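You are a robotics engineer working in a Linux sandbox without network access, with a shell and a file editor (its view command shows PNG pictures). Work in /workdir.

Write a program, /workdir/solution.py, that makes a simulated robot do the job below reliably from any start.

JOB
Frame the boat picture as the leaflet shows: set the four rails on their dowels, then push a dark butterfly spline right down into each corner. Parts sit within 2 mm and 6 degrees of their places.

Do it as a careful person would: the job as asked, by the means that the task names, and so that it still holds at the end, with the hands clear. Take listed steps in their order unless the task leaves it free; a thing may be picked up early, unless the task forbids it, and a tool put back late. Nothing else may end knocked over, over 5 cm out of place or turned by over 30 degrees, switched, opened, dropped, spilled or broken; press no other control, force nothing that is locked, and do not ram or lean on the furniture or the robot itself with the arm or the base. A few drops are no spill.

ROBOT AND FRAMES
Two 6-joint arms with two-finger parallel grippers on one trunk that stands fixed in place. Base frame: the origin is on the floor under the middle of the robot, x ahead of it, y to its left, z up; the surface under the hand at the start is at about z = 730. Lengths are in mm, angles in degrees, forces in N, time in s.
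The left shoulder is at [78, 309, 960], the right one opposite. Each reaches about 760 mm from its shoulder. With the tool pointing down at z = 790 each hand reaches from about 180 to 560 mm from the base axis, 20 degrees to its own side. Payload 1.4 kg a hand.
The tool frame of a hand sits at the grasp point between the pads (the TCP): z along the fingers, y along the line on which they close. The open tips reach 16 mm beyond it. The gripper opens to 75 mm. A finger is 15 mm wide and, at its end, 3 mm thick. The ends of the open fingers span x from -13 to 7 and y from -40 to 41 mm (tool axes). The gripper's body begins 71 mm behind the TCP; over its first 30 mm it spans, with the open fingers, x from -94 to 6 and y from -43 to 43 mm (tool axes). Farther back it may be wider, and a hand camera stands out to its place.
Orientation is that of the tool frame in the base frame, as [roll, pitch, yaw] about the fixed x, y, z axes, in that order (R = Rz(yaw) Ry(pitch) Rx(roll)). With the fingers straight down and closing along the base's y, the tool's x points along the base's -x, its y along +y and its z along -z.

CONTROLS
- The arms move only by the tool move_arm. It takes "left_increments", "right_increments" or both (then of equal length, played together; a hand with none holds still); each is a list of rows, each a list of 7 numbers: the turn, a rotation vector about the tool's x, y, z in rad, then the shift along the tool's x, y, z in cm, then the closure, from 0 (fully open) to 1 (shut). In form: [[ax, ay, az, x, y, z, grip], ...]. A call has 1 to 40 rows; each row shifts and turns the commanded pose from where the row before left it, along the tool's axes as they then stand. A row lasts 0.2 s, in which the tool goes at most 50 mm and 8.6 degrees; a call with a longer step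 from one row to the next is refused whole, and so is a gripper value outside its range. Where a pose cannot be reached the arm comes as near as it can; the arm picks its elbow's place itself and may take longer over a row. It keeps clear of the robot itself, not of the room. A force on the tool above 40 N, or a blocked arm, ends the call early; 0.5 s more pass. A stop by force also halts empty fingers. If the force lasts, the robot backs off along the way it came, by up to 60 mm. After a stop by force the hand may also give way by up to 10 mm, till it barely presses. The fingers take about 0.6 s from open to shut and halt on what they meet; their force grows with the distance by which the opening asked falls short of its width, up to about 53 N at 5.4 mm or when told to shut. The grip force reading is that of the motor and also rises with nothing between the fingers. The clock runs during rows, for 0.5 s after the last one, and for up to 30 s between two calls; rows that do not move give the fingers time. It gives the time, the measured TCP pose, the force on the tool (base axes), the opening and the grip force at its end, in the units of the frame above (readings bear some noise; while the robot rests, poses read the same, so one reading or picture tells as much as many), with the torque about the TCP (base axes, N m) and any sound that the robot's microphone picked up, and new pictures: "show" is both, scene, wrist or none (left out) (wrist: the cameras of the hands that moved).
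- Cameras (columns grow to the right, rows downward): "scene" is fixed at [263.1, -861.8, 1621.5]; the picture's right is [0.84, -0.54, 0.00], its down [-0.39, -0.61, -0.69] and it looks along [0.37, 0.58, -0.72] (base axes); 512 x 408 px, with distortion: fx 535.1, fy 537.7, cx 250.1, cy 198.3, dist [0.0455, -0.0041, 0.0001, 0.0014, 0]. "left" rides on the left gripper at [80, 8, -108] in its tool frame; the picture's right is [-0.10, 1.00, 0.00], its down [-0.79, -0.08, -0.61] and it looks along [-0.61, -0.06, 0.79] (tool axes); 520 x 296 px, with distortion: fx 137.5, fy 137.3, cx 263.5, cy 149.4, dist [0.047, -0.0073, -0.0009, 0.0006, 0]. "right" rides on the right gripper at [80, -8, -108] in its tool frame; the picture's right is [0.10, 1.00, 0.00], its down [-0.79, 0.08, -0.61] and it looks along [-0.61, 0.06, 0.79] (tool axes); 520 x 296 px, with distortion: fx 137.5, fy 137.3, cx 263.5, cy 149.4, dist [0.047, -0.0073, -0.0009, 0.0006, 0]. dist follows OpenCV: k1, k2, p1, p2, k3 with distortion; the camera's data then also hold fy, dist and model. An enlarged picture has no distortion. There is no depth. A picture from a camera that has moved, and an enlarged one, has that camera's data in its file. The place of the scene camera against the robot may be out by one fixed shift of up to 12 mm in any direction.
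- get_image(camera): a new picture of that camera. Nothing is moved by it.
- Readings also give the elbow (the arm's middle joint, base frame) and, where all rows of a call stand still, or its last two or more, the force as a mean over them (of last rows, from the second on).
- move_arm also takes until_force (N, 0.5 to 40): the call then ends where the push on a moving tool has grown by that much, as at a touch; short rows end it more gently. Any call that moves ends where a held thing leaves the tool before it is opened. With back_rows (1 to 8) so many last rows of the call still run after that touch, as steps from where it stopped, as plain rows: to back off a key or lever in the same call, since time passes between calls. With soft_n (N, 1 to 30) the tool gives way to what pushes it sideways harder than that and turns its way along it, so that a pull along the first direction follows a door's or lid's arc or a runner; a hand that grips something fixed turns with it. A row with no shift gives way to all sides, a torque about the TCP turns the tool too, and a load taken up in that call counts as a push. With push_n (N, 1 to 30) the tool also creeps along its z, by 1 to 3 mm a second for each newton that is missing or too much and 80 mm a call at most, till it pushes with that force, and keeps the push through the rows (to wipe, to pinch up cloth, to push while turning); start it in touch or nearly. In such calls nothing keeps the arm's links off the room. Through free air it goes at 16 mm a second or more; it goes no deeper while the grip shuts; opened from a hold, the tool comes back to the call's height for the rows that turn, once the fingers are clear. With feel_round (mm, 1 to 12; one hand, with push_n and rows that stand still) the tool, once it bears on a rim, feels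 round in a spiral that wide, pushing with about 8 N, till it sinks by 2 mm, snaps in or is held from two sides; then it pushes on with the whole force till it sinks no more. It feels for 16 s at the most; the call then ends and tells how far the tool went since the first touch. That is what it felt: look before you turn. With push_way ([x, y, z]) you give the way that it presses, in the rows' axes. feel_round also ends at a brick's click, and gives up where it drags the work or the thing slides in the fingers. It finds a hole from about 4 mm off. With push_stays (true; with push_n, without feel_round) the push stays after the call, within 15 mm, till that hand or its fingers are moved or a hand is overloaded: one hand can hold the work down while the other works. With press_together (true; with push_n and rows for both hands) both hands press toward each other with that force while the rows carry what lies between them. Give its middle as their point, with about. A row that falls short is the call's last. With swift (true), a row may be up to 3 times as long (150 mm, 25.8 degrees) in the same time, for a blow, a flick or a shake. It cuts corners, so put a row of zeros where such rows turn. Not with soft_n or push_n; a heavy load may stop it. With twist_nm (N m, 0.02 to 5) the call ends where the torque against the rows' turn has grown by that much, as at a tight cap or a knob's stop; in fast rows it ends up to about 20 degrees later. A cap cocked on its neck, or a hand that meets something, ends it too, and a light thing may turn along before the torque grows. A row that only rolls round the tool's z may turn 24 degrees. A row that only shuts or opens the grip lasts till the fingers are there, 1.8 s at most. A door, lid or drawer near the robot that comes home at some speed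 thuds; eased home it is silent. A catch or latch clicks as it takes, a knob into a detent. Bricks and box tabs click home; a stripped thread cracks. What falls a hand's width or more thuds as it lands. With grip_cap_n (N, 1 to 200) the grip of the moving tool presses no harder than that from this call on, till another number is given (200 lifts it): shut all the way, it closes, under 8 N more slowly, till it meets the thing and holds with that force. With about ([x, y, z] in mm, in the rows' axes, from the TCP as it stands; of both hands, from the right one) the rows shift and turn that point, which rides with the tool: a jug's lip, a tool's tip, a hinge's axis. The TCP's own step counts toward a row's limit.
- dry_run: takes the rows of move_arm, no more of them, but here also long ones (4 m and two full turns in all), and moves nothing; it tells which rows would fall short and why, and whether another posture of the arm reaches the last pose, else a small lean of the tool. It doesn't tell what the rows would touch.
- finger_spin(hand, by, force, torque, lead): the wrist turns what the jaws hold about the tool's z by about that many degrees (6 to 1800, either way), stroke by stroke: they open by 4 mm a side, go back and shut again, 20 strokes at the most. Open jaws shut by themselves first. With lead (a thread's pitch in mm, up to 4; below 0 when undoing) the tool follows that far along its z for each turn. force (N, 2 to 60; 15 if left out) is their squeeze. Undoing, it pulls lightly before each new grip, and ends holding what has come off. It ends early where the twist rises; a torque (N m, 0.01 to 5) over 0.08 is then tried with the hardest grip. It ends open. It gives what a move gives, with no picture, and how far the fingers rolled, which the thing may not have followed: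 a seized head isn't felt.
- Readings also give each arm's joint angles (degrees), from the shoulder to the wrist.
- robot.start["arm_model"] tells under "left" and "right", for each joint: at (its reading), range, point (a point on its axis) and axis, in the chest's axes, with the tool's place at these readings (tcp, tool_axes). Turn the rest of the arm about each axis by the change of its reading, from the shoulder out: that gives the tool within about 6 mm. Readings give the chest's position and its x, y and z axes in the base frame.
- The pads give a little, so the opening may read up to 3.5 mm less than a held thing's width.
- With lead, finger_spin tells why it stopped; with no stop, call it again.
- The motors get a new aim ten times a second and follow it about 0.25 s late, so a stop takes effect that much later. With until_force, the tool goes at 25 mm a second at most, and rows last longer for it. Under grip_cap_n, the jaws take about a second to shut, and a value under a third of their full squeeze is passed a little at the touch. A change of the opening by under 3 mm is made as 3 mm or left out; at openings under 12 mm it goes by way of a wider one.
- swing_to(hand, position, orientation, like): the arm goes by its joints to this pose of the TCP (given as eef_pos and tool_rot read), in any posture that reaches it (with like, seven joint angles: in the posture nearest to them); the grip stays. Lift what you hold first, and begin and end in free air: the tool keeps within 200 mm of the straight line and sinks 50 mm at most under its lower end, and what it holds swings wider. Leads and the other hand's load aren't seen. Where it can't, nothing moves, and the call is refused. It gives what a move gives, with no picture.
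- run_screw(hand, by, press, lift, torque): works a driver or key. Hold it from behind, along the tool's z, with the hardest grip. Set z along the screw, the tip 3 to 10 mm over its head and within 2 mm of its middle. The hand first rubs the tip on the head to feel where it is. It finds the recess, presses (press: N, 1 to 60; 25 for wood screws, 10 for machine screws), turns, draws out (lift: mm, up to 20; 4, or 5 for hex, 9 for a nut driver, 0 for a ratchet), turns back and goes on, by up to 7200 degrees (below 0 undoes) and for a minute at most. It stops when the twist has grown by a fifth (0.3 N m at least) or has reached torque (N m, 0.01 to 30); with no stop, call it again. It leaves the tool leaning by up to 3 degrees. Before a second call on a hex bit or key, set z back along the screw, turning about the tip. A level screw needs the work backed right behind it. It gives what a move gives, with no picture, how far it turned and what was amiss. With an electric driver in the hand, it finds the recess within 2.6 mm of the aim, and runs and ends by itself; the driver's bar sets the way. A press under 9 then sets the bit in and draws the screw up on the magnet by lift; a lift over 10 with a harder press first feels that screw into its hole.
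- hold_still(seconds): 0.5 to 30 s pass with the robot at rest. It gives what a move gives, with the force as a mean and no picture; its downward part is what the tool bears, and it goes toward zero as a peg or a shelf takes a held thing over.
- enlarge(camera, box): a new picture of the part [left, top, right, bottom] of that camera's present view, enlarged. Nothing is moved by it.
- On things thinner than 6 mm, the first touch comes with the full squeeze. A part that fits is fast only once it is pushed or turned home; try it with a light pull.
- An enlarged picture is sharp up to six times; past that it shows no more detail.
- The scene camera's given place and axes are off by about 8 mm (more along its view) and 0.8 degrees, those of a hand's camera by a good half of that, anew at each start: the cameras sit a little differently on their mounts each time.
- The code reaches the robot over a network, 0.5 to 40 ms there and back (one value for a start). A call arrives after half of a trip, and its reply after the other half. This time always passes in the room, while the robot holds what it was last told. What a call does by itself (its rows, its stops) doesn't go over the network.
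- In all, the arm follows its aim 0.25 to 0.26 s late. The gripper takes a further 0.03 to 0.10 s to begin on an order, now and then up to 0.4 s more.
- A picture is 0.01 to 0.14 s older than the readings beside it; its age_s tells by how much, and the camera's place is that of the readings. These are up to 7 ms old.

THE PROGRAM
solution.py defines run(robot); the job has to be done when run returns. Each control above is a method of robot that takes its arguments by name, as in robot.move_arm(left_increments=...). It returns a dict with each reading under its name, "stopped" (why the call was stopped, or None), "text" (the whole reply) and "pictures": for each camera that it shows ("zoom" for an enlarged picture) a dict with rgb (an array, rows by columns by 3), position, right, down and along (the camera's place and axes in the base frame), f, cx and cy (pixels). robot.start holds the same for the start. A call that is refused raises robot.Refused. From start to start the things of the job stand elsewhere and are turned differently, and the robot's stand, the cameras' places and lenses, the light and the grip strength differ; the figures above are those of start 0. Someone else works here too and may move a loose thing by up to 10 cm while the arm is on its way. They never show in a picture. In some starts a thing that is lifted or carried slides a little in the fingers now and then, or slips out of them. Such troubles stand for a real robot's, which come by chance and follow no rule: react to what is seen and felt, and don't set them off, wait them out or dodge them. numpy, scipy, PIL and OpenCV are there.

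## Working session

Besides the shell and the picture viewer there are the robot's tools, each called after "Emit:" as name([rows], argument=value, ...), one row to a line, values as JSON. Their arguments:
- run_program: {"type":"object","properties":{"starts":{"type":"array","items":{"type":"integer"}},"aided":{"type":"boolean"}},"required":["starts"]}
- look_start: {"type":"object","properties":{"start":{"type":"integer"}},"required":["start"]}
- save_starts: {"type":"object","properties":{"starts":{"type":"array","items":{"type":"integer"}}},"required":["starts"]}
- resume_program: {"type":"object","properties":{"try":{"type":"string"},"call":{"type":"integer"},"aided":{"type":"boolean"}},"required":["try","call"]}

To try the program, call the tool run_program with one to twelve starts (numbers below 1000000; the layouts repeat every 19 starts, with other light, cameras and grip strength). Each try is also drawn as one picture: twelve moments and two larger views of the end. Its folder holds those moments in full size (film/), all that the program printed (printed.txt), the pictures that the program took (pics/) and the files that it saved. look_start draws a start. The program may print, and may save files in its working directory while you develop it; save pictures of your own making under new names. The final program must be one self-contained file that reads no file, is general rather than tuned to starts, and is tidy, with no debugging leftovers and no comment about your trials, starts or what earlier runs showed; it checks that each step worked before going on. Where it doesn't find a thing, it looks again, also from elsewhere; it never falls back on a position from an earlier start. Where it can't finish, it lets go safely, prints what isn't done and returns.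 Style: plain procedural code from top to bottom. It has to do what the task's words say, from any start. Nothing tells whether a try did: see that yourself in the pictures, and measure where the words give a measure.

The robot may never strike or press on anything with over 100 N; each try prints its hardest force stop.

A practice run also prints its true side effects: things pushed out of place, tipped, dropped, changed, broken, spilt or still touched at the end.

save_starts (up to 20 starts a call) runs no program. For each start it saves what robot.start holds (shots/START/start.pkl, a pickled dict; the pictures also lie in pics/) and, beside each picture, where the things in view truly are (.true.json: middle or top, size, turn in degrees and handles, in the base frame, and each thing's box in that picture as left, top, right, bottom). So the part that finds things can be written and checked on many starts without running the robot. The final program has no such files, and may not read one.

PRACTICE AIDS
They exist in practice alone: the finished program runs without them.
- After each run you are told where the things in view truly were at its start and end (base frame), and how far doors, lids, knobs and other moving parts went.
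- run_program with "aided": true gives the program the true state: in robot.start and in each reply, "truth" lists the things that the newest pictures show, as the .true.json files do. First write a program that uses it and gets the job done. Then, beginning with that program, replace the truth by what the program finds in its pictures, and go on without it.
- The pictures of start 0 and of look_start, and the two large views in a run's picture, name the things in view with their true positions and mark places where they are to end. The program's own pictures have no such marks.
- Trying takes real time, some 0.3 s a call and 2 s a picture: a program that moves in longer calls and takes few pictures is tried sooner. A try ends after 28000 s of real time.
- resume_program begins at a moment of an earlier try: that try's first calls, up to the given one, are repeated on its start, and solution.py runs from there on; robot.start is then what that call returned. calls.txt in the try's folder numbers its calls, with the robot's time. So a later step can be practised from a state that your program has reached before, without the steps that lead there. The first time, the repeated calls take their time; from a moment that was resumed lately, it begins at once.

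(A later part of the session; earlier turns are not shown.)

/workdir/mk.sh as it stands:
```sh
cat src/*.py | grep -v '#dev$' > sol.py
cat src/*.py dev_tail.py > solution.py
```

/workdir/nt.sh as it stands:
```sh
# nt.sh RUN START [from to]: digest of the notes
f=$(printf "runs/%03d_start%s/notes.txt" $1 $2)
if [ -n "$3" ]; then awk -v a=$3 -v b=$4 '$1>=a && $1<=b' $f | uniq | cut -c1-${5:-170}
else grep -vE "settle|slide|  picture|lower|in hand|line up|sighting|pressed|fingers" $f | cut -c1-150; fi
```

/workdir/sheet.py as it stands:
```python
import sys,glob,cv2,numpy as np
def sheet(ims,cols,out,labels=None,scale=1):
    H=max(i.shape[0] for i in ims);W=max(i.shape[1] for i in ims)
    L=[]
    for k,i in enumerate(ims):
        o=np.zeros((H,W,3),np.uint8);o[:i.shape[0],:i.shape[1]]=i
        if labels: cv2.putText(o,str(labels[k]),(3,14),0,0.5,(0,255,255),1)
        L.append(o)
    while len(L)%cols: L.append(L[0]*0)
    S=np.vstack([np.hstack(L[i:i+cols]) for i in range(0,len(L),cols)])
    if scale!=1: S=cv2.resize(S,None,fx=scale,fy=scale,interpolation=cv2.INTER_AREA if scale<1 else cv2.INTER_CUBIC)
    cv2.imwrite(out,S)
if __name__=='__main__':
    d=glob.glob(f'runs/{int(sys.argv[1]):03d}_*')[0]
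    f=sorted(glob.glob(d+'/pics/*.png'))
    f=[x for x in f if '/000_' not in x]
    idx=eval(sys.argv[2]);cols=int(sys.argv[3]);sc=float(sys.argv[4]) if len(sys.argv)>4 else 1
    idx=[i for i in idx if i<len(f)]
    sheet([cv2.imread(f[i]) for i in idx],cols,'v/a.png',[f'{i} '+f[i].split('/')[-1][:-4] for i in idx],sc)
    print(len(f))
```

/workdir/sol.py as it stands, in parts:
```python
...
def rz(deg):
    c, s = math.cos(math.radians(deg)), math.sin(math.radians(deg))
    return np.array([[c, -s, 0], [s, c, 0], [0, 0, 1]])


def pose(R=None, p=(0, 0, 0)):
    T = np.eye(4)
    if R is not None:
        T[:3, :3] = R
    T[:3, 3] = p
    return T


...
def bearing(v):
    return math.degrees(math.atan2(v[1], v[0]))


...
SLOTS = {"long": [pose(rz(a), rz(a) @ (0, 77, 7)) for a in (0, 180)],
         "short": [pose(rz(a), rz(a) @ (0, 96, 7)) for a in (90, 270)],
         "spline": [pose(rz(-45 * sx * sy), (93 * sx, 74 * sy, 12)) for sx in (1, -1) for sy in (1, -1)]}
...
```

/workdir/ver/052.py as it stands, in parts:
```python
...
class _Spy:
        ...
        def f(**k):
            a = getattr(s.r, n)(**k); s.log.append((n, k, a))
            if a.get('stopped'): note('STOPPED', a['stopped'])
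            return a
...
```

```bash
cd /workdir && cat > chk.py <<'E'
import numpy as np,sys
import sol as S
D={
398:"378 -34 -94|301 -28 -94,455 -39 86|385 62 176,371 -129 -4|459 54 -49,311 64 -139,445 -131 -139,297 -121 -50",
399:"371 -15 170|384 61 170,358 -91 -9|276 1 -100,466 -31 80|292 74 -145,476 42 126,267 -72 125,450 -103 -145",
401:"378 54 -84|455 62 96,301 47 -84|369 150 -174,387 -41 6|443 154 -40,295 140 -130,313 -45 -39,461 -30 -130",
402:"371 47 -117|302 82 -117,440 11 63|414 132 153,327 -39 -27|347 163 -162,479 95 -72,262 -3 -73,395 -70 18",
403:"376 32 98|452 43 98,299 21 -82|362 127 -172,389 -63 8|436 134 -37,289 114 -127,315 -70 -37,462 -49 53",
404:"390 -25 -105|315 -5 -105,464 -44 75|414 68 165,365 -117 -15|342 85 -150,485 46 120,295 -96 120,437 -133 -150",
405:"366 26 86|289 31 -94,443 21 86|372 122 176,360 -70 -3|298 124 -139,446 114 -48,286 -62 -49,434 -71 -139",
406:"380 38 -174|372 115 -174,388 -39 6|475 47 96,284 28 -84|465 120 -39,280 103 -129,480 -27 -129,294 -45 -38",
407:"392 41 -80|468 54 100,316 29 -80|375 136 -171,408 -53 10|449 145 -32,302 121 55,335 -63 -37,480 -38 -126",
408:"383 -9 18|359 64 -162,407 -83 18|475 21 108,292 -40 -71|449 90 154,271 31 -117,318 -109 154,495 -51 -116",
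409:"384 27 -172|373 103 -172,394 -50 8|479 40 98,288 13 -82|282 88 53,466 113 -37,486 -33 -127,301 -60 -37",
410:"379 33 6|370 110 -174,388 -43 6|474 44 96,283 23 -84|278 96 52,463 117 141,480 -30 51,295 -50 -38"}
def check(D):
  for k,s in D.items():
    g=[[list(map(float,p.split())) for p in grp.split(',')] for grp in s.split('|')]
    best=None
    for dyaw in np.arange(-.5,.51,.1):
        P=S.pose(S.rz(g[0][0][2]+dyaw),(*g[0][0][:2],0));d=[];a=[]
        for kind,parts in zip(S.KINDS,g[1:]):
            for x,y,w in parts:
                T=min((P@t for t in S.SLOTS[kind]),key=lambda T:np.hypot(T[0,3]-x,T[1,3]-y))
                d.append(np.hypot(T[0,3]-x,T[1,3]-y));a.append(abs((w-S.bearing(T[:,0])+90)%180-90))
        if best is None or max(d)<best[0]:best=(max(d),max(a))
    print(k,'worst %.1f mm %.1f deg'%best)
if __name__=='__main__': check(D)
E
python chk.py
```

```text
398 worst 1.0 mm 1.0 deg
399 worst 0.8 mm 0.8 deg
401 worst 1.2 mm 0.7 deg
402 worst 1.2 mm 0.9 deg
403 worst 0.8 mm 0.0 deg
404 worst 1.2 mm 0.1 deg
405 worst 0.5 mm 0.6 deg
406 worst 0.8 mm 1.4 deg
407 worst 1.6 mm 3.1 deg
408 worst 1.2 mm 0.7 deg
409 worst 1.4 mm 0.2 deg
410 worst 0.8 mm 0.7 deg
```

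View /workdir/runs/053_start410/film.png

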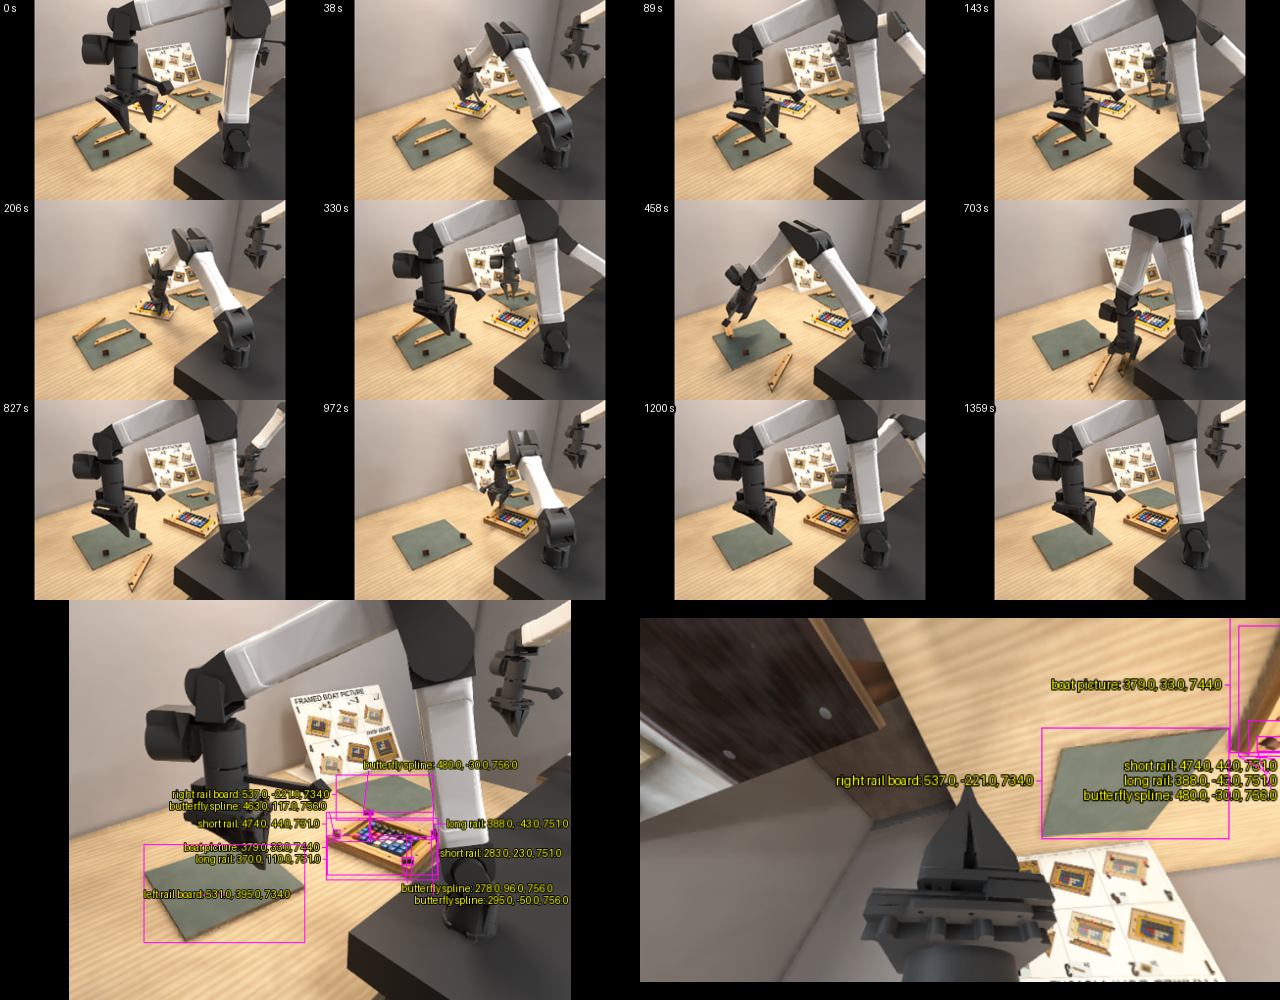

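View /workdir/runs/053_start407/film.png

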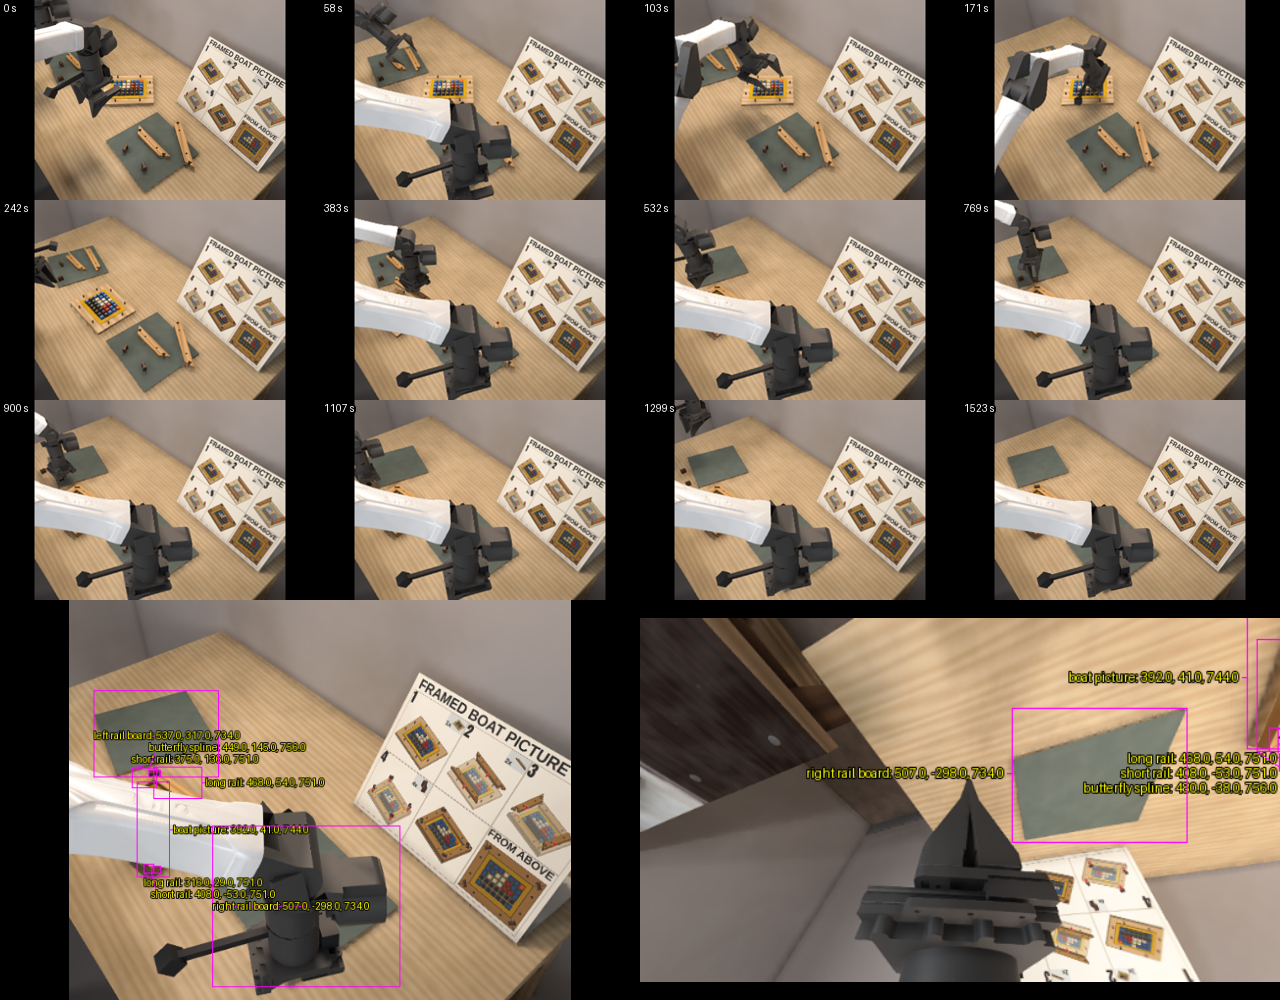

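```bash
cd /workdir && ls runs/053_start407/pics/*_zoom.png | wc -l; python - <<'E'
import glob,json,cv2
from sheet import sheet
F=sorted(glob.glob('runs/053_start407/pics/*_zoom.png'),key=lambda f:int(f.split('/')[-1].split('_')[0]))
print(F[0],F[-1],open(F[300][:-4]+'.json').read()[:400])
E
grep -c . runs/053_start407/calls.txt; awk '$2>700' runs/053_start407/calls.txt | head -3; awk '$2>1380' runs/053_start407/calls.txt | head -3
```

```text
592
runs/053_start407/pics/005_zoom.png runs/053_start407/pics/1472_zoom.png {"position": [392.6, 91.4, 928.2], "right": [-0.7553, 0.6534, -0.0519], "down": [0.5133, 0.6388, 0.5731], "along": [0.4076, 0.4062, -0.8178], "f": 177.3, "cx": 304.6, "cy": 184.1, "age_s": 0.033}
1412
616 701.0 s move_arm
617 702.2 s move_arm
618 702.2 s enlarge
1273 1380.4 s move_arm
1274 1381.4 s move_arm
1275 1382.3 s move_arm
```

```bash
cd /workdir && cat > pq.py <<'E'
"""pq.py RUN START first last step cols scale: enlarged pictures of a clean run, by order, labelled with time"""
import sys,glob,cv2
from sheet import sheet
no,st,a,b,step,cols=map(int,sys.argv[1:7]);sc=float(sys.argv[7]);d=f'runs/{no:03d}_start{st}'
F=sorted(glob.glob(d+'/pics/*_zoom.png'),key=lambda f:int(f.split('/')[-1].split('_')[0]))
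T=[l.split() for l in open(d+'/calls.txt') if 'enlarge' in l]
P=[(f,t) for f,t in zip(F,T) if a<=float(t[1])<=b][::step]
sheet([cv2.imread(f) for f,t in P],cols,'v/a.png',[t[1] for f,t in P],sc);print(len(P))
E
python pq.py 53 407 680 1000 3 7 0.42
```

```text
49
```

View /workdir/v/a.png

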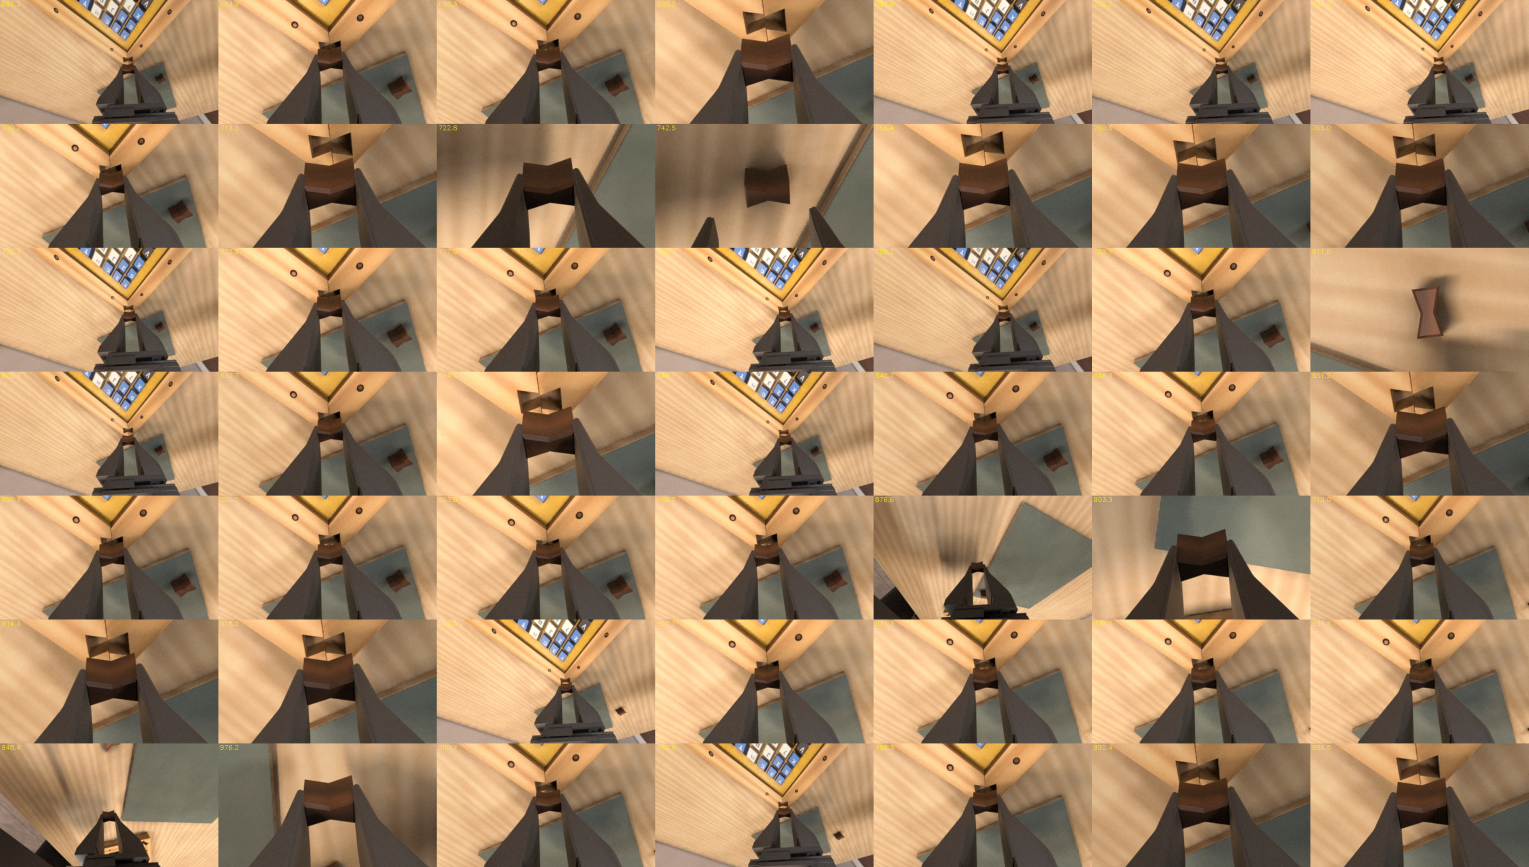

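```bash
cd /workdir && sh mk.sh && cp solution.py ver/054.py
```

```text
(no output)
```

Emit:
run_program(starts=[407])

```text
start 407: the program ran to its end; ended at 885 s after 754 calls; force stops 0; side effects: none; picture: runs/054_start407/film.png
truly, at the start (base frame, mm): boat picture middle [622.0, 4.0, 744.0], turned -38.0 degrees; long rail middle [615.0, 299.0, 746.0], turned -103.0 degrees; short rail middle [532.0, 329.0, 746.0], turned 89.0 degrees; butterfly spline middle [473.0, 353.0, 751.0], turned -93.0 degrees; butterfly spline middle [423.0, 255.0, 751.0], turned 4.0 degrees; long rail middle [602.0, -362.0, 746.0], turned 60.0 degrees; short rail middle [512.0, -288.0, 746.0], turned 90.0 degrees; butterfly spline middle [425.0, -251.0, 751.0], turned -146.0 degrees; butterfly spline middle [431.0, -351.0, 751.0], turned -111.0 degrees; right rail board middle [507.0, -298.0, 734.0], turned -93.0 degrees; left rail board middle [537.0, 317.0, 734.0], turned -103.0 degrees
truly, at the end (base frame, mm): boat picture middle [386.0, 38.0, 744.0], turned -85.0 degrees; long rail middle [463.0, 45.0, 751.0], turned 96.0 degrees; short rail middle [377.0, 133.0, 751.0], turned -175.0 degrees; butterfly spline middle [451.0, 137.0, 756.0], turned -40.0 degrees; butterfly spline middle [304.0, 123.0, 756.0], turned 50.0 degrees; long rail middle [310.0, 30.0, 751.0], turned -85.0 degrees; short rail middle [396.0, -58.0, 751.0], turned 6.0 degrees; butterfly spline middle [322.0, -62.0, 756.0], turned -40.0 degrees; butterfly spline middle [469.0, -47.0, 756.0], turned -130.0 degrees; left rail board middle [537.0, 317.0, 734.0], turned -103.0 degrees; right rail board middle [507.0, -298.0, 734.0], turned -93.0 degrees
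The picture is framed.
calls 755 cpu 40 t 884.8
```

```bash
cd /workdir && sh nt.sh 54 407 380 560 150 | grep -vE "settle|pressed" | head -130; for f in runs/05[02]_*/notes.txt runs/048_*/notes.txt; do echo -n "$(grep -c 'put in spline' $f) "; done
```

```text
381     in hand 1.0 170 [-0.0, -0.0, 0.1, 0.2, 0.1, 0.0]
381     picture 0.96 114 [-0.6, 0.2, 0.2, 0.1, -0.1, -0.1]
381    line up 0.75 15.19 [0.8, 0.1, 15.5, 0.4, 0.3, -0.0]
382    lower [0.2, 0.4, 9.8, 0.5, 0.7, 0.1] [-2.2, -0.4, -1.7] [-2.4, -3.5, 1.3]
383    lower [-0.1, 0.4, 8.2, 0.5, 0.7, 0.1] [-2.2, -0.2, -1.8] [-0.6, -1.8, 2.3]
384    lower [-0.3, 0.1, 2.1, 0.3, 0.7, 0.1] [-2.5, -0.2, -4.4] [2.7, 4.9, 8.3]
385    lower [-1.0, -0.4, 1.3, 0.4, 0.7, 0.1] [-3.2, 0.5, -6.2] [-2.4, -4.9, 9.4]
386    lower [-0.8, -0.0, 1.0, 0.4, 0.8, 0.1] [-2.7, 0.3, -7.7] [-3.6, -3.4, 12.9]
389     picture 0.86 606 [-1.0, -0.8, 1.7, 0.3, -0.0, 0.0]
391     picture 0.76 212 [0.9, 0.1, -0.9, 0.3, -0.2, 0.1]
391     picture 0.85 229 [0.2, -0.0, 0.4, -0.0, -0.1, 0.1]
391 inspect long 0 1.0 294 [0.14, -0.38, -0.07] [0.0, 0.1, -0.2, 0.4, -0.2, -0.0] 23.33
395   refit short [1.0, 230, [524.1, 336.8, 746.7], [0.6, -0.5, -0.0, -1.6, 0.0, 0.1]]
395 pick left short [524.1, 336.8, 746.7] 0.0 44.0 [-2.6, -0.0, -12.7, 0.0, 0.0, 0.0]
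399   refit short [0.98, 252, [525.6, 335.5, 746.9], [1.3, 1.5, 0.2, 0.0, -0.2, -0.0]]
405   shut 27.0 28.0 [0.2, -1.0, -0.0] [3.7, 0.3, 0.9]
408     in hand 0.97 187 [0.2, 0.0, -0.3, 0.1, 0.0, 0.1]
408 put in short 1
410     picture 0.92 641 [1.1, -0.9, -1.7, 0.2, -0.3, 0.2]
412     in hand 0.96 183 [-0.0, -0.0, -0.1, -0.1, -0.1, -0.0]
415     in hand 0.97 188 [-0.0, -0.0, 0.0, -0.1, 0.0, 0.0]
415     picture 0.88 160 [0.5, 0.2, -0.5, -0.0, -0.5, 0.1]
415    line up 2.15 32.41 [0.1, -1.9, 32.5, -0.6, -0.1, -0.3]
418     in hand 0.97 188 [0.0, -0.0, -0.0, -0.0, -0.0, -0.0]
418     picture 0.8 132 [-0.4, -0.0, -0.7, -0.1, -0.2, -0.1]
418    line up 1.26 26.53 [-0.4, -1.1, 26.6, -0.3, -0.1, -0.1]
421     in hand 0.98 189 [0.0, -0.0, -0.0, -0.0, -0.0, -0.0]
421     picture 0.81 121 [0.2, -0.1, -0.2, -0.1, -0.1, 0.0]
421    line up 1.34 22.36 [-1.2, -0.4, 22.5, -0.0, 0.2, -0.0]
424     in hand 0.98 190 [0.0, 0.0, -0.0, 0.0, -0.0, -0.0]
424     picture 0.78 119 [0.1, 0.0, -0.1, -0.0, -0.1, 0.0]
424    line up 1.07 21.33 [0.9, -0.5, 21.6, 0.3, -0.4, 0.0]
427     in hand 0.96 185 [-0.0, 0.0, 0.0, 0.1, 0.0, -0.0]
427     picture 0.81 123 [0.5, -0.6, -0.4, 0.0, -0.1, 0.1]
427    line up 1.44 19.83 [0.9, -1.1, 20.1, 0.3, -0.4, 0.0]
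430     in hand 0.96 186 [-0.0, -0.0, 0.0, -0.1, 0.0, 0.0]
430     picture 0.82 116 [0.3, -0.3, 0.4, 0.0, -0.1, 0.1]
430    line up 0.5 17.55 [-0.2, -0.5, 17.6, 0.3, 0.0, 0.0]
431    lower [0.1, -0.7, 9.3, 0.4, 0.1, 0.0] [0.5, -0.7, -1.5] [-0.1, -1.0, 1.4]
432    lower [0.1, -0.5, -0.4, 0.4, 0.1, 0.0] [0.5, -0.8, -1.6] [-0.7, -0.2, 3.8]
435     picture 0.91 837 [-0.5, 0.7, 0.2, 0.2, -0.2, -0.2]
437     picture 0.9 276 [-0.1, -0.1, 0.4, -0.0, -0.1, 0.1]
437 inspect short 1 0.96 239 [0.05, -0.04, -0.04] [0.0, 0.0, -0.0, 0.1, 0.0, 0.0] 25.92
441   refit short [1.0, 222, [509.4, -284.9, 745.6], [2.9, -1.7, 0.6, -0.7, 0.1, -0.3]]
441 pick right short [509.4, -284.9, 745.6] 0.0 44.0 [2.5, -0.0, -12.7, -0.0, -0.2, 0.0]
445   refit short [0.98, 244, [511.2, -282.5, 745.4], [-2.3, 1.8, -0.2, -0.1, 0.1, 0.2]]
450   shut 27.0 28.0 [-0.0, -0.0, 0.4] [1.0, -1.0, 3.5]
453     in hand 0.98 175 [-1.2, 0.0, 0.2, 0.2, -0.1, -0.2]
453 put in short 0
455     picture 0.93 751 [-2.4, -0.3, -0.1, 0.1, 0.1, -0.3]
457     in hand 0.99 175 [-0.1, 0.0, -0.0, 0.0, 0.0, 0.0]
460     in hand 0.96 171 [-0.0, -0.0, -0.0, -0.2, 0.0, -0.0]
460     picture 0.93 153 [0.7, 0.9, -0.4, 0.1, 0.0, 0.1]
460    line up 1.86 31.98 [-1.7, -0.6, 32.2, -0.4, 0.4, 0.1]
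463     in hand 0.97 173 [0.0, 0.0, 0.0, 0.0, -0.0, 0.0]
463     picture 0.91 136 [0.1, 0.0, 0.2, 0.0, 0.0, 0.1]
463    line up 0.6 25.22 [-0.6, -0.2, 25.3, -0.1, -0.1, -0.1]
466     in hand 0.98 175 [-0.0, -0.0, -0.0, 0.0, 0.0, 0.0]
466     picture 0.91 133 [-0.1, 0.4, -0.2, 0.1, 0.0, 0.0]
466    line up 0.8 23.23 [-0.7, -0.3, 23.3, 0.0, -0.2, -0.1]
469     in hand 0.98 176 [0.0, 0.0, 0.0, 0.0, -0.0, -0.0]
469     picture 0.9 131 [0.3, 0.2, 0.2, 0.1, 0.0, 0.1]
469    line up 0.66 21.81 [-0.6, -0.2, 21.9, -0.1, -0.1, -0.2]
472     in hand 0.97 175 [-0.0, -0.0, -0.0, -0.1, 0.0, -0.0]
472     picture 0.87 124 [0.3, 0.6, -0.2, 0.0, 0.1, 0.1]
472    line up 0.75 20.19 [-0.7, -0.1, 20.3, -0.0, 0.1, -0.2]
473    lower [-0.8, -0.1, 10.4, -0.0, 0.1, -0.3] [-1.2, 0.7, -2.7] [-0.3, -0.2, 0.9]
474    lower [-0.8, 0.2, 7.9, -0.0, 0.1, -0.3] [-1.3, 0.9, -2.6] [-0.6, -0.5, 1.6]
475    lower [-0.6, 0.2, -0.1, -0.0, 0.1, -0.3] [-1.1, 0.9, -3.0] [-1.1, -0.5, 3.9]
478     picture 0.95 963 [-0.7, -0.9, 1.0, 0.1, 0.1, -0.2]
480     picture 0.87 272 [-0.1, -0.1, 0.2, 0.2, 0.2, -0.0]
480 inspect short 0 0.98 242 [0.4, -0.55, -0.37] [-0.4, -0.0, -0.5, 0.0, 0.2, -0.0] 27.42
483   refit spline [0.99, 163, [465.1, 360.8, 753.1], [1.8, -0.8, -0.6, -0.3, -0.2, 0.2]]
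483 pick left spline [465.1, 360.8, 753.1] 0.0 38.0 [0.0, -2.5, -16.0, 0.0, 0.0, -90.0]
486   refit spline [0.96, 212, [467.2, 360.2, 752.5], [-0.5, -2.1, -0.6, 0.1, -0.5, 0.2]]
492   shut 21.1 22.0 [0.3, -0.8, -0.1] [-1.8, -0.3, 1.1]
494     in hand 0.99 114 [0.1, -1.4, 0.1, -0.2, -0.4, -0.1]
494 put in spline 1
496     picture 0.97 381 [2.6, -1.9, -0.6, 0.0, 0.0, -0.0]
497     in hand 0.87 101 [0.0, 0.0, -0.0, -0.0, 0.0, -0.0]
499     still 0.86 93 0.02 [0.0, -0.0, -0.0, -0.0, -0.1, 0.0]
499     picture 0.9 127 [0.1, 0.9, 0.2, 0.1, -0.0, -0.1]
499    line up 1.97 32.77 [-0.4, 1.9, 32.8, 0.1, -0.1, -0.3]
501     still 0.84 92 0.05 [-0.0, -0.1, -0.2, 0.2, 0.0, 0.0]
501     picture 0.91 124 [0.9, -0.1, -0.0, 0.1, -0.0, 0.0]
501    line up 1.77 26.14 [-1.3, 1.1, 26.2, -0.1, 0.4, 0.1]
503     still 0.81 88 0.04 [-0.0, -0.0, -0.1, 0.2, 0.1, 0.0]
503     picture 0.91 124 [-0.3, -0.3, -0.3, 0.1, -0.0, 0.0]
503    line up 1.8 22.97 [-1.4, 1.0, 23.0, -0.1, 0.3, 0.2]
505     still 0.84 91 0.01 [-0.0, -0.0, -0.1, 0.1, 0.0, 0.0]
505     picture 0.91 123 [0.3, -0.0, 0.2, 0.1, -0.0, -0.0]
505    line up 2.05 21.03 [-1.9, 0.7, 21.0, 0.0, 0.1, 0.2]
507     still 0.81 88 0.05 [0.0, 0.0, 0.0, 0.1, -0.2, 0.1]
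507     picture 0.89 121 [-0.1, 0.2, 0.0, 0.1, -0.0, -0.1]
507    line up 1.08 19.83 [-0.5, 0.9, 19.9, 0.0, -0.1, 0.2]
509     still 0.92 99 0.06 [0.1, 0.1, 0.1, 0.1, -0.3, 0.2]
509     picture 0.89 120 [0.1, 0.1, -0.1, 0.1, -0.0, 0.1]
509    line up 0.86 18.92 [-0.0, 0.8, 19.0, 0.1, -0.2, 0.3]
511     still 0.83 90 0.08 [0.1, 0.1, 0.1, 0.1, -0.6, 0.4]
511     picture 0.9 120 [-0.1, -0.1, 0.2, 0.1, -0.0, -0.0]
511    line up 0.34 17.89 [-0.2, 0.2, 17.9, 0.1, -0.1, 0.3]
512    lower [-0.6, 0.0, 8.6, -0.1, 0.3, 0.2] [1.3, -0.0, -2.0] [-0.3, 0.1, 2.4]
513    lower [-0.6, -0.3, 4.4, -0.1, 0.3, 0.2] [1.1, -0.2, -2.2] [0.0, -0.7, 2.1]
516     picture 0.95 371 [-0.0, -1.0, 0.3, -0.0, -0.1, 0.2]
517     picture 0.9 154 [-0.1, 0.6, 1.4, 0.0, -0.0, -0.1]
517 inspect spline 1 0.78 136 [0.96, -0.72, -0.26] [0.5, 0.2, -0.5, 1.3, -1.3, 0.7] 24.96
520     picture 0.95 366 [-0.5, 2.3, -0.6, 0.0, -0.2, -0.2]
533     picture 0.91 852 [-2.6, -1.6, 0.2, -0.1, -0.1, -0.2]
534     picture 0.92 285 [-0.5, -0.2, -0.8, -0.4, 0.0, -0.0]
534 inspect spline 1 0.79 121 [0.45, -0.0, 0.33] [0.0, 0.3, 0.2, -0.0, -1.0, 0.5] 29.84
536   refit spline [0.99, 212, [415.4, 262.2, 752.6], [0.5, -0.1, -1.0, -0.1, 0.8, -0.2]]
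536 pick left spline [415.4, 262.2, 752.6] 0.0 38.0 [-0.0, -2.5, -16.0, 0.0, 0.0, -90.0]
539   refit spline [0.89, 190, [416.1, 261.1, 750.9], [0.6, -1.2, -1.7, 1.4, 0.2, -0.2]]
546   shut 20.9 22.0 [-0.5, -0.8, -0.1] [-4.0, 1.5, 3.8]
548     in hand 0.89 107 [0.0, -1.0, -0.8, 0.2, 0.0, 0.1]
548 put in spline 0
550     picture 0.87 317 [0.6, 0.4, -0.5, -0.1, 0.1, 0.2]
551     in hand 0.88 107 [-0.0, -0.0, -0.0, 0.1, 0.1, -0.1]
553     still 0.91 101 0.02 [0.0, -0.0, -0.0, -0.1, 0.1, 0.1]
553     picture 0.9 301 [-0.5, 0.9, -0.9, -0.1, 0.1, -0.1]
553    line up 1.09 33.12 [-0.6, -0.8, 33.2, -0.1, 0.4, -0.0]
555     still 0.92 102 0.05 [0.1, 0.1, 0.1, -0.1, -0.2, 0.2]
555     picture 0.88 240 [-0.1, -0.1, 0.8, -0.1, 0.1, -0.0]
555    line up 1.24 25.35 [-0.5, -1.1, 25.4, -0.2, 0.3, 0.0]
557     still 0.95 106 0.05 [0.0, -0.0, 0.0, -0.3, 0.1, -0.1]
557     picture 0.88 232 [-0.1, -0.1, 0.0, -0.1, 0.1, 0.0]
557    line up 0.66 23.05 [-0.3, -0.6, 23.1, -0.2, -0.1, 0.1]
559     still 0.95 106 0.03 [0.0, 0.1, 0.1, -0.1, -0.2, 0.2]
559     picture 0.9 231 [-0.2, 0.3, 0.3, -0.1, 0.1, -0.0]
559    line up 0.62 21.57 [-0.3, -0.5, 21.6, -0.3, -0.1, 0.1]
5 4 4 4 4 4 5 4 4 4 4 0 5 4 4 4 4 4 7 4 4 4 4 7 4 4 4 4 
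```

```bash
cd /workdir && awk '$2>640 && $2<800 {printf "%s%s ", substr($4,1,1), ($4=="enlarge"? "("$2")":"")}' runs/053_start407/calls.txt; python pq.py 53 407 655 716 1 6 0.5
```

```text
m m e(646.8) e(646.8) m m m m m m m m m e(661.3) m m e(666.5) m m m m m m m e(676.1) m e(681.3) e(681.4) m e(682.6) m e(683.9) m m e(686.8) e(686.9) m e(688.3) m e(689.4) m m e(692.2) e(692.3) m e(693.7) m e(695.0) m m e(697.9) e(698.0) m e(699.4) m m e(702.2) e(702.3) m e(703.7) m m e(706.6) e(706.7) m e(708.1) m e(709.2) m e(710.3) m m e(713.2) e(713.3) m e(714.5) m e(715.8) m m e(722.8) e(722.9) m m m m m m m m m e(737.3) m m e(742.5) m m m m m m e(751.1) m e(756.3) e(756.4) m e(757.8) m m e(760.7) e(760.8) m e(762.0) m m e(764.8) e(765.0) m e(766.4) m e(767.4) m m e(770.3) e(770.4) m e(771.6) m e(772.9) m m e(775.8) e(775.9) m e(777.0) m e(778.1) m e(779.2) m m e(782.1) e(782.2) m e(783.4) m m e(786.2) e(786.4) m e(787.8) m e(789.1) m m e(796.1) e(796.2) m m 30
```

View /workdir/v/a.png

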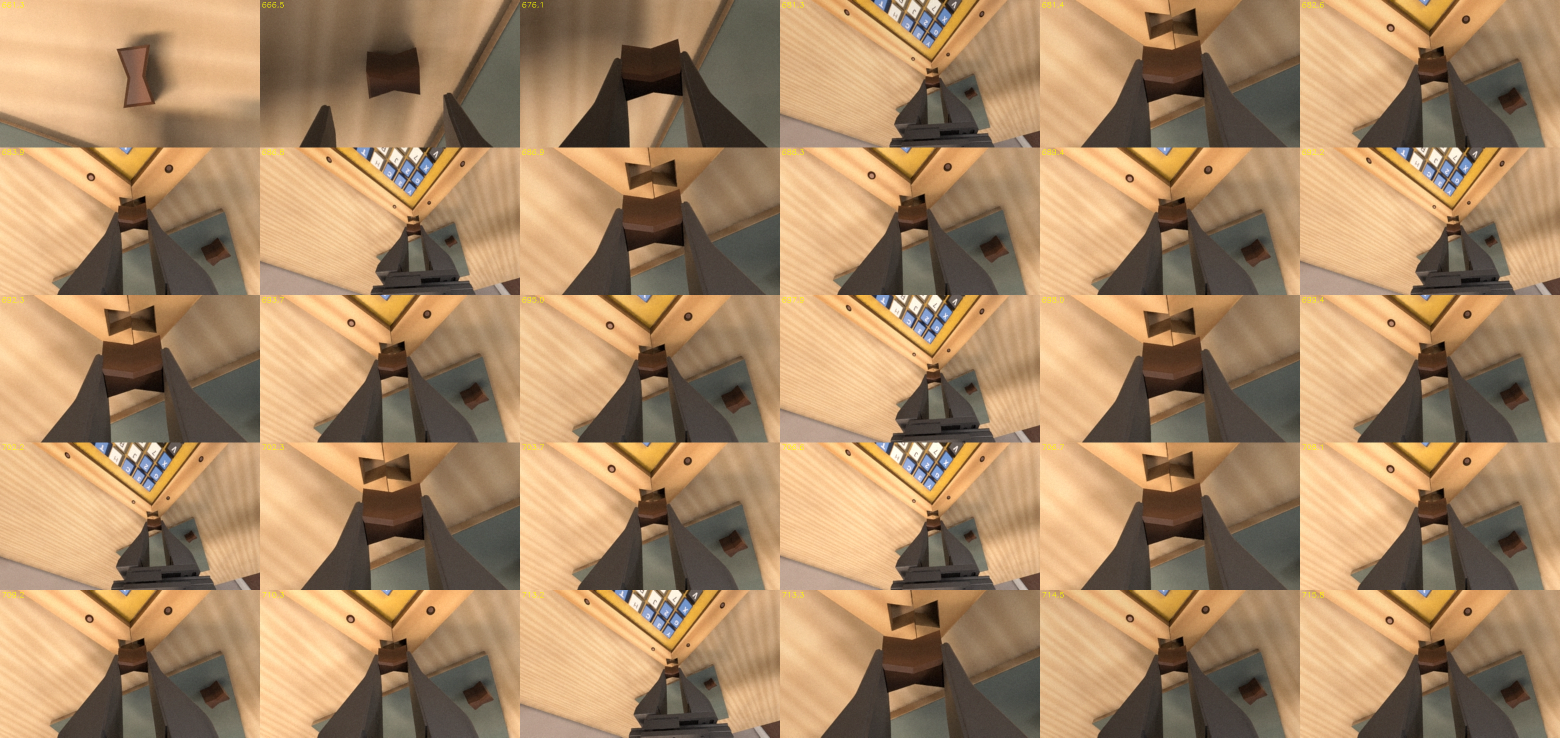

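```bash
cd /workdir && sed -n 1,208p src/c_cam.py; sed -n 60,117p src/d_shapes.py
```

```text
# ---------------------------------------------------------------- pictures and edge fitting

ANY, DARK, YELLOW = 0, 1, 2      # kinds of edge: any contrast, dark inside, yellow inside

# Corners of a finger in the tool frame, with y counted outward from its pad.
FINGER_OUTLINE = np.array([(-49.1, 1.8, -35), (-10.4, -0.3, 11.8), (3.6, 0.1, 16), (4.5, 2.9, 16),
                           (5.1, 7.6, -12.6), (5.5, 23.9, -52)])
FINGER_HULL = np.vstack([FINGER_OUTLINE, [(5.5, 0, -64), (5.5, 27, -64), (-70, 0, -64), (-10.4, 3, 11.8)]])
PALM_HULL = np.array([(x, y, z) for x in (7, -94) for y in (-52, 52) for z in (-57, -75)], float)


def camera_pose(picture):
    return pose(np.array([picture["right"], picture["down"], picture["along"]]).T, picture["position"])


def finger(points, sign, width):
    return (points + (0, width / 2, 0)) * (1, sign, 1)


def pixels(view, points):
    """Pixels of points that are given in the camera's frame."""
    return points[:, :2] / np.maximum(points[:, 2:], 1) * view.f + view.centre


def project(view, points):
    return pixels(view, apply(inv(view.T), points))


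def cast(view, pixel, z):
    """Where the ray through a pixel meets the level z."""
    ray = view.T[:3, :3] @ np.r_[(pixel - view.centre) / view.f, 1]
    return view.T[:3, 3] + ray * (z - view.T[2, 3]) / min(ray[2], -1e-3)


def fill_hull(mask, points, value=1):
    corners = cv2.convexHull(np.round(np.clip(points, -5000, 5000) * 8).astype(np.int32))
    cv2.fillConvexPoly(mask, corners, value, shift=3)


def snap(hand, points):
    """An enlarged picture from a hand's camera that holds the given points."""
    raw = W.robot.start["pictures"][hand]
    height, width = raw["rgb"].shape[:2]
    seen = apply(inv(tool_pose(hand) @ W.mount[hand]), points)
    slant = seen[:, :2] / np.maximum(seen[:, 2:], 10)
    slant *= 1 + 0.04 * np.minimum((slant ** 2).sum(1, keepdims=True), 2)
    spots = np.clip(slant * raw["f"] + (raw["cx"], raw["cy"]), 0, (width, height))
    size = np.array([width, height]) * np.clip((np.ptp(spots, axis=0) / (width, height)).max(), 1 / 6, 0.8)
    corner = np.clip((spots.min(0) + spots.max(0) - size) / 2, 0, (width, height) - size)
    box = [int(round(v)) for v in (*corner, *(corner + size))]
    picture = call("enlarge", camera=hand, box=box)["pictures"]["zoom"]
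    view = SimpleNamespace(hand=hand, rgb=picture["rgb"], f=picture["f"], width=opening(hand),
                           centre=np.array([picture["cx"], picture["cy"]]) - 0.5,
                           light=(picture["rgb"].astype(np.float32) / 255) ** 2.2,
                           read=read_pose(hand), joints=read_joints(hand), tool=tool_pose(hand))
    view.T = view.tool @ W.mount[hand]
    view.covered = np.zeros(view.rgb.shape[:2], np.uint8)
    for hull in (finger(FINGER_HULL, 1, view.width), finger(FINGER_HULL, -1, view.width), PALM_HULL):
        fill_hull(view.covered, pixels(view, apply(inv(W.mount[hand]), hull)))
    view.covered = cv2.dilate(view.covered, np.ones((7, 7), np.uint8))
    return view


def line(a, b, spacing, kind=ANY, trim=1.0):
    """Edge samples from a to b: rows of point, direction and kind."""
    a, b = np.array(a, float), np.array(b, float)
    length = np.linalg.norm(b - a)
    count = max(1, round((length - 2 * trim) / spacing))
    along = trim + (np.arange(count) + 0.5) / count * (length - 2 * trim)
    way = (b - a) / length
    return np.c_[a + along[:, None] * way, np.tile(way, (count, 1)), np.full(count, kind)]


def ring(polygon, z, spacing, kind=ANY, trim=1.0):
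    return np.vstack([line((*a, z), (*b, z), spacing, kind, trim)
                      for a, b in zip(polygon, np.roll(polygon, -1, 0))])


def arc(centre, radius, z, angles, kind):
    c, s, zero = np.cos(angles), np.sin(angles), 0 * angles
    return np.c_[centre[0] + radius * c, centre[1] + radius * s, zero + z, -s, c, zero, zero + kind]


def rectangle(a, b, centre=(0, 0)):
    return np.array([(-a, -b), (a, -b), (a, b), (-a, b)], float) + centre


def prism_corners(polygon, low, high):
    return np.array([(*corner, z) for z in (low, high) for corner in polygon])


def hidden(points, eye, polygon, low, high):
    """Which points an upright prism hides from the eye."""
    def cross(a, b):
        return a[..., 0] * b[..., 1] - a[..., 1] * b[..., 0]

    ray = eye - points
    rise = np.where(abs(ray[:, 2]) < 1e-6, 1e-6, ray[:, 2])
    ta, tb = (low + 0.05 - points[:, 2]) / rise, (high - 0.05 - points[:, 2]) / rise
    t0 = np.maximum(np.minimum(ta, tb), 0.6 / np.linalg.norm(ray, axis=1))
    t1 = np.minimum(np.maximum(ta, tb), 1)
    u = polygon[None] - (points[:, :2] + t0[:, None] * ray[:, :2])[:, None]
    v = np.roll(u, -1, 1)
    e = ((t1 - t0)[:, None] * ray[:, :2])[:, None]
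    crosses = (cross(e, u) * cross(e, v) < 0) & (cross(u, v) * cross(u - e, v - e) < 0)
    spans = ((u[..., 1] > 0) != (v[..., 1] > 0)) & (cross(u, v) * (v[..., 1] - u[..., 1]) > 0)
    return (t1 > t0) & (crosses.any(1) | (spans.sum(1) % 2 == 1))


def in_sight(samples, eye, blockers):
    """The samples that none of the blockers, each a pose and a prism, hides from the eye."""
    for place, prism in blockers:
        samples = samples[~hidden(apply(inv(place), samples[:, :3]), apply(inv(place), eye), *prism)]
    return samples


def find_edges(view, in_camera, samples, reach):
    """Search across each sample for its edge. Gives the samples in sight and, for each,
    the edge's pixel, the edge's normal and a weight that is zero where none was found."""
    height, width = view.covered.shape
    seen = apply(in_camera, samples[:, :3])
    at = pixels(view, seen)
    whole = np.clip(at, 0, (width - 1, height - 1)).astype(int)
    keep = (seen[:, 2] > 20) & (at > 3).all(1) & (at < (width - 4, height - 4)).all(1)
    keep &= view.covered[whole[:, 1], whole[:, 0]] == 0
    samples, at = samples[keep], at[keep]
    if not len(samples):
        return samples, at, at, np.zeros(0)
    way = pixels(view, apply(in_camera, samples[:, :3] + 0.1 * samples[:, 3:6])) - at
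    way /= np.linalg.norm(way, axis=1, keepdims=True) + 1e-9
    normal = np.c_[-way[:, 1], way[:, 0]]
    across = np.arange(-int(reach) - 3, int(reach) + 3.1, 0.5)
    profile = 0
    for k in (-1, 0, 1):
        grid = ((at + k * way)[:, None] + across[None, :, None] * normal[:, None]).astype(np.float32)
        profile += cv2.remap(view.light, grid, None, cv2.INTER_LINEAR, borderMode=cv2.BORDER_REPLICATE) / 3

    def slope(values):
        d = 2 * gaussian_filter1d(values, 1.4, axis=1, order=1, mode="nearest")
        kind = samples[:, 6:7]
        return np.where(kind == DARK, d.mean(2),
                        np.where(kind == YELLOW, d[..., 2], np.sqrt((d * d).mean(2))))

    sharp, strength = slope(profile), slope(np.sqrt(profile ** (1 / 2.2) * 255 + 4))
    peak = np.zeros(sharp.shape, bool)
    peak[:, 1:-1] = (sharp[:, 1:-1] >= sharp[:, :-2]) & (sharp[:, 1:-1] > sharp[:, 2:])
    merit = np.sqrt(np.maximum(strength, 0)) * np.exp(-(across / reach) ** 2)
    merit *= peak & (abs(across) <= reach) & (strength > 0.08)
    i, j = np.arange(len(samples)), np.clip(merit.argmax(1), 1, len(across) - 2)
    a, b, c = sharp[i, j - 1], sharp[i, j], sharp[i, j + 1]
    shift = across[j] + 0.25 * (a - c) / np.minimum(a - 2 * b + c, -1e-6)
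    weight = np.where(merit.max(1) > 0, np.minimum(strength[i, j] / 0.5, 1), 0)
    return samples, at + normal * shift[:, None], normal, weight


def fit(views, edges, T, reach, spread=(20, 20, 20, 10, 10, 10), blockers=()):
    """Move the pose T until a shape's edges lie on those in the views.

    edges(view, eye, coarse) gives the shape's edges that show from an eye in its own frame;
    reach is how far off T may be, in mm; spread says how far the pose may stray from T
    along and about its own axes; blockers are prisms in front, with their poses.
    """
    expected = T
    prior = np.diag(1 / np.r_[spread[:3], np.radians(spread[3:])] ** 2)
    scales = [view.f / np.linalg.norm(view.T[:3, 3] - T[:3, 3]) for view in views]
    reaches = [reach]
    while reaches[-1] * max(scales) > 2:
        reaches.append(reaches[-1] * 0.7)
    for reach in [reach] + reaches + [0]:
        matches = []
        for view, scale in zip(views, scales):
            eye = apply(inv(T), view.T[:3, 3])
            samples = in_sight(edges(view, eye, reach > 2.5), eye,
                               [(inv(T) @ place, prism) for place, prism in blockers])
            search = max(2.0, reach * scale)
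            matches.append((view, search, *find_edges(view, inv(view.T) @ T, samples, search)))
        for step in range(4):
            normal_matrix, pull = prior.copy(), -prior @ to_vector(inv(expected) @ T)
            hits = total = 0
            for view, search, samples, found, normal, weight in matches:
                in_camera = inv(view.T) @ T
                seen = apply(in_camera, samples[:, :3])
                miss = ((found - pixels(view, seen)) * normal).sum(1)
                gradient = np.c_[normal, -(normal * seen[:, :2]).sum(1) / seen[:, 2]] * view.f / seen[:, 2:]
                gradient = gradient @ in_camera[:3, :3]
                J = np.c_[gradient, np.cross(samples[:, :3], gradient)]
                scatter = max(0.5, search * 0.5 * 0.7 ** step)
                trust = weight / (1 + (miss / scatter) ** 2) ** 2 / max(1, scatter) ** 2
                normal_matrix += J.T @ (J * trust[:, None])
                pull += J.T @ (miss * trust)
                hits += ((abs(miss) < 1) & (weight > 0)).sum()
                total += len(miss)
            T = T @ from_vector(np.linalg.solve(normal_matrix, pull))
    return SimpleNamespace(T=T, score=hits / max(total, 20), hits=hits, certainty=normal_matrix)


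def top_down(view, image, z, corner, shape, cell):
    """An image of the view laid onto the level z: rows go along y, columns along x."""
    lens = np.array([[view.f, 0, view.centre[0]], [0, view.f, view.centre[1]], [0, 0, 1]])
    plane = np.array([[cell, 0, corner[0]], [0, cell, corner[1]], [0, 0, z], [0, 0, 1]])
    in_camera = inv(view.T)[:3] @ plane
    laid = cv2.warpPerspective(image, lens @ in_camera, shape[::-1],
                               flags=cv2.INTER_LINEAR | cv2.WARP_INVERSE_MAP)
    rows, columns = np.ogrid[:shape[0], :shape[1]]
    laid[in_camera[2, 0] * columns + in_camera[2, 1] * rows + in_camera[2, 2] < 20] = 0
    return laid


def rail_outline(length):
    """A rail from above: mitred ends with a dovetail notch each, the long outer side at +y."""
    end = np.array([(-28.44, -14), (-20.08, -5.62), (-30.05, 0.12), (-20.18, 10), (-14.45, 0.02), (-0.5, 14)])
    end += (length / 2, 0)
    return np.vstack([end, end[::-1] * (-1, 1)])


def bow_tie(length, end, waist):
    return np.array([(length, -end), (length, end), (0, waist), (-length, end), (-length, -end), (0, -waist)], float)


RAILS, KINDS = ("long", "short"), ("long", "short", "spline")
NAMES = {"long": "long rail", "short": "short rail", "spline": "spline"}
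HALF_SIZE = {"long": np.array([109.5, 14, 7]), "short": np.array([90.5, 14, 7]), "spline": np.array([11, 6.5, 12])}
HOLE_AT = {"long": 52, "short": 33}
SPLINE_BODY, SPLINE_FACE = bow_tie(11, 6.5, 3.5), bow_tie(9.8, 4.94, 2.27)
SPLINE_CORNERS = np.vstack([prism_corners(SPLINE_BODY, -10, 10), prism_corners(SPLINE_FACE, -12, 12)])
PRISMS = {"long": [(rail_outline(220), -7, 7)], "short": [(rail_outline(182), -7, 7)],
          "spline": [(SPLINE_BODY * 0.995, -10, 10), (SPLINE_FACE, -12, 12)]}

# Where the parts belong, in the picture's frame.
SLOTS = {"long": [pose(rz(a), rz(a) @ (0, 77, 7)) for a in (0, 180)],
         "short": [pose(rz(a), rz(a) @ (0, 96, 7)) for a in (90, 270)],
         "spline": [pose(rz(-45 * sx * sy), (93 * sx, 74 * sy, 12)) for sx in (1, -1) for sy in (1, -1)]}


@functools.cache
def all_edges(kind):
    if kind == "spline":
        rings = [ring(polygon, sign * z, 0.9, trim=0.7)
                 for polygon, z in ((SPLINE_BODY, 10), (SPLINE_FACE, 12)) for sign in (1, -1)]
        return np.vstack(rings + [line((*corner, -10), (*corner, 10), 0.9, trim=0.5) for corner in SPLINE_BODY])
    outline = PRISMS[kind][0][0]
    holes = np.vstack([arc((sign * HOLE_AT[kind], 0), 3.4, 7, np.arange(20) * math.pi / 10, DARK) for sign in (1, -1)])
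    return np.vstack([ring(outline, 7, 2), ring(outline, -7, 3), holes, holes * (-1, 1, -1, -1, 1, -1, 1)]
                     + [line((*corner, -7), (*corner, 7), 3) for corner in outline])


def blocking(parts):
    return [(T, prism) for kind, T in parts for prism in PRISMS[kind]]


def edges_of(kind):
    return lambda view, eye, coarse: in_sight(all_edges(kind), eye, blocking([(kind, pose())]))


EDGES = {kind: edges_of(kind) for kind in PRISMS}


def corners_of(kind, T):
    return apply(T, SPLINE_CORNERS) if kind == "spline" else box_corners(kind, T)


def box_corners(kind, T, margin=0):
    x, y, z = HALF_SIZE[kind] + margin
    return apply(T, prism_corners(rectangle(x, y), -z, z))
```

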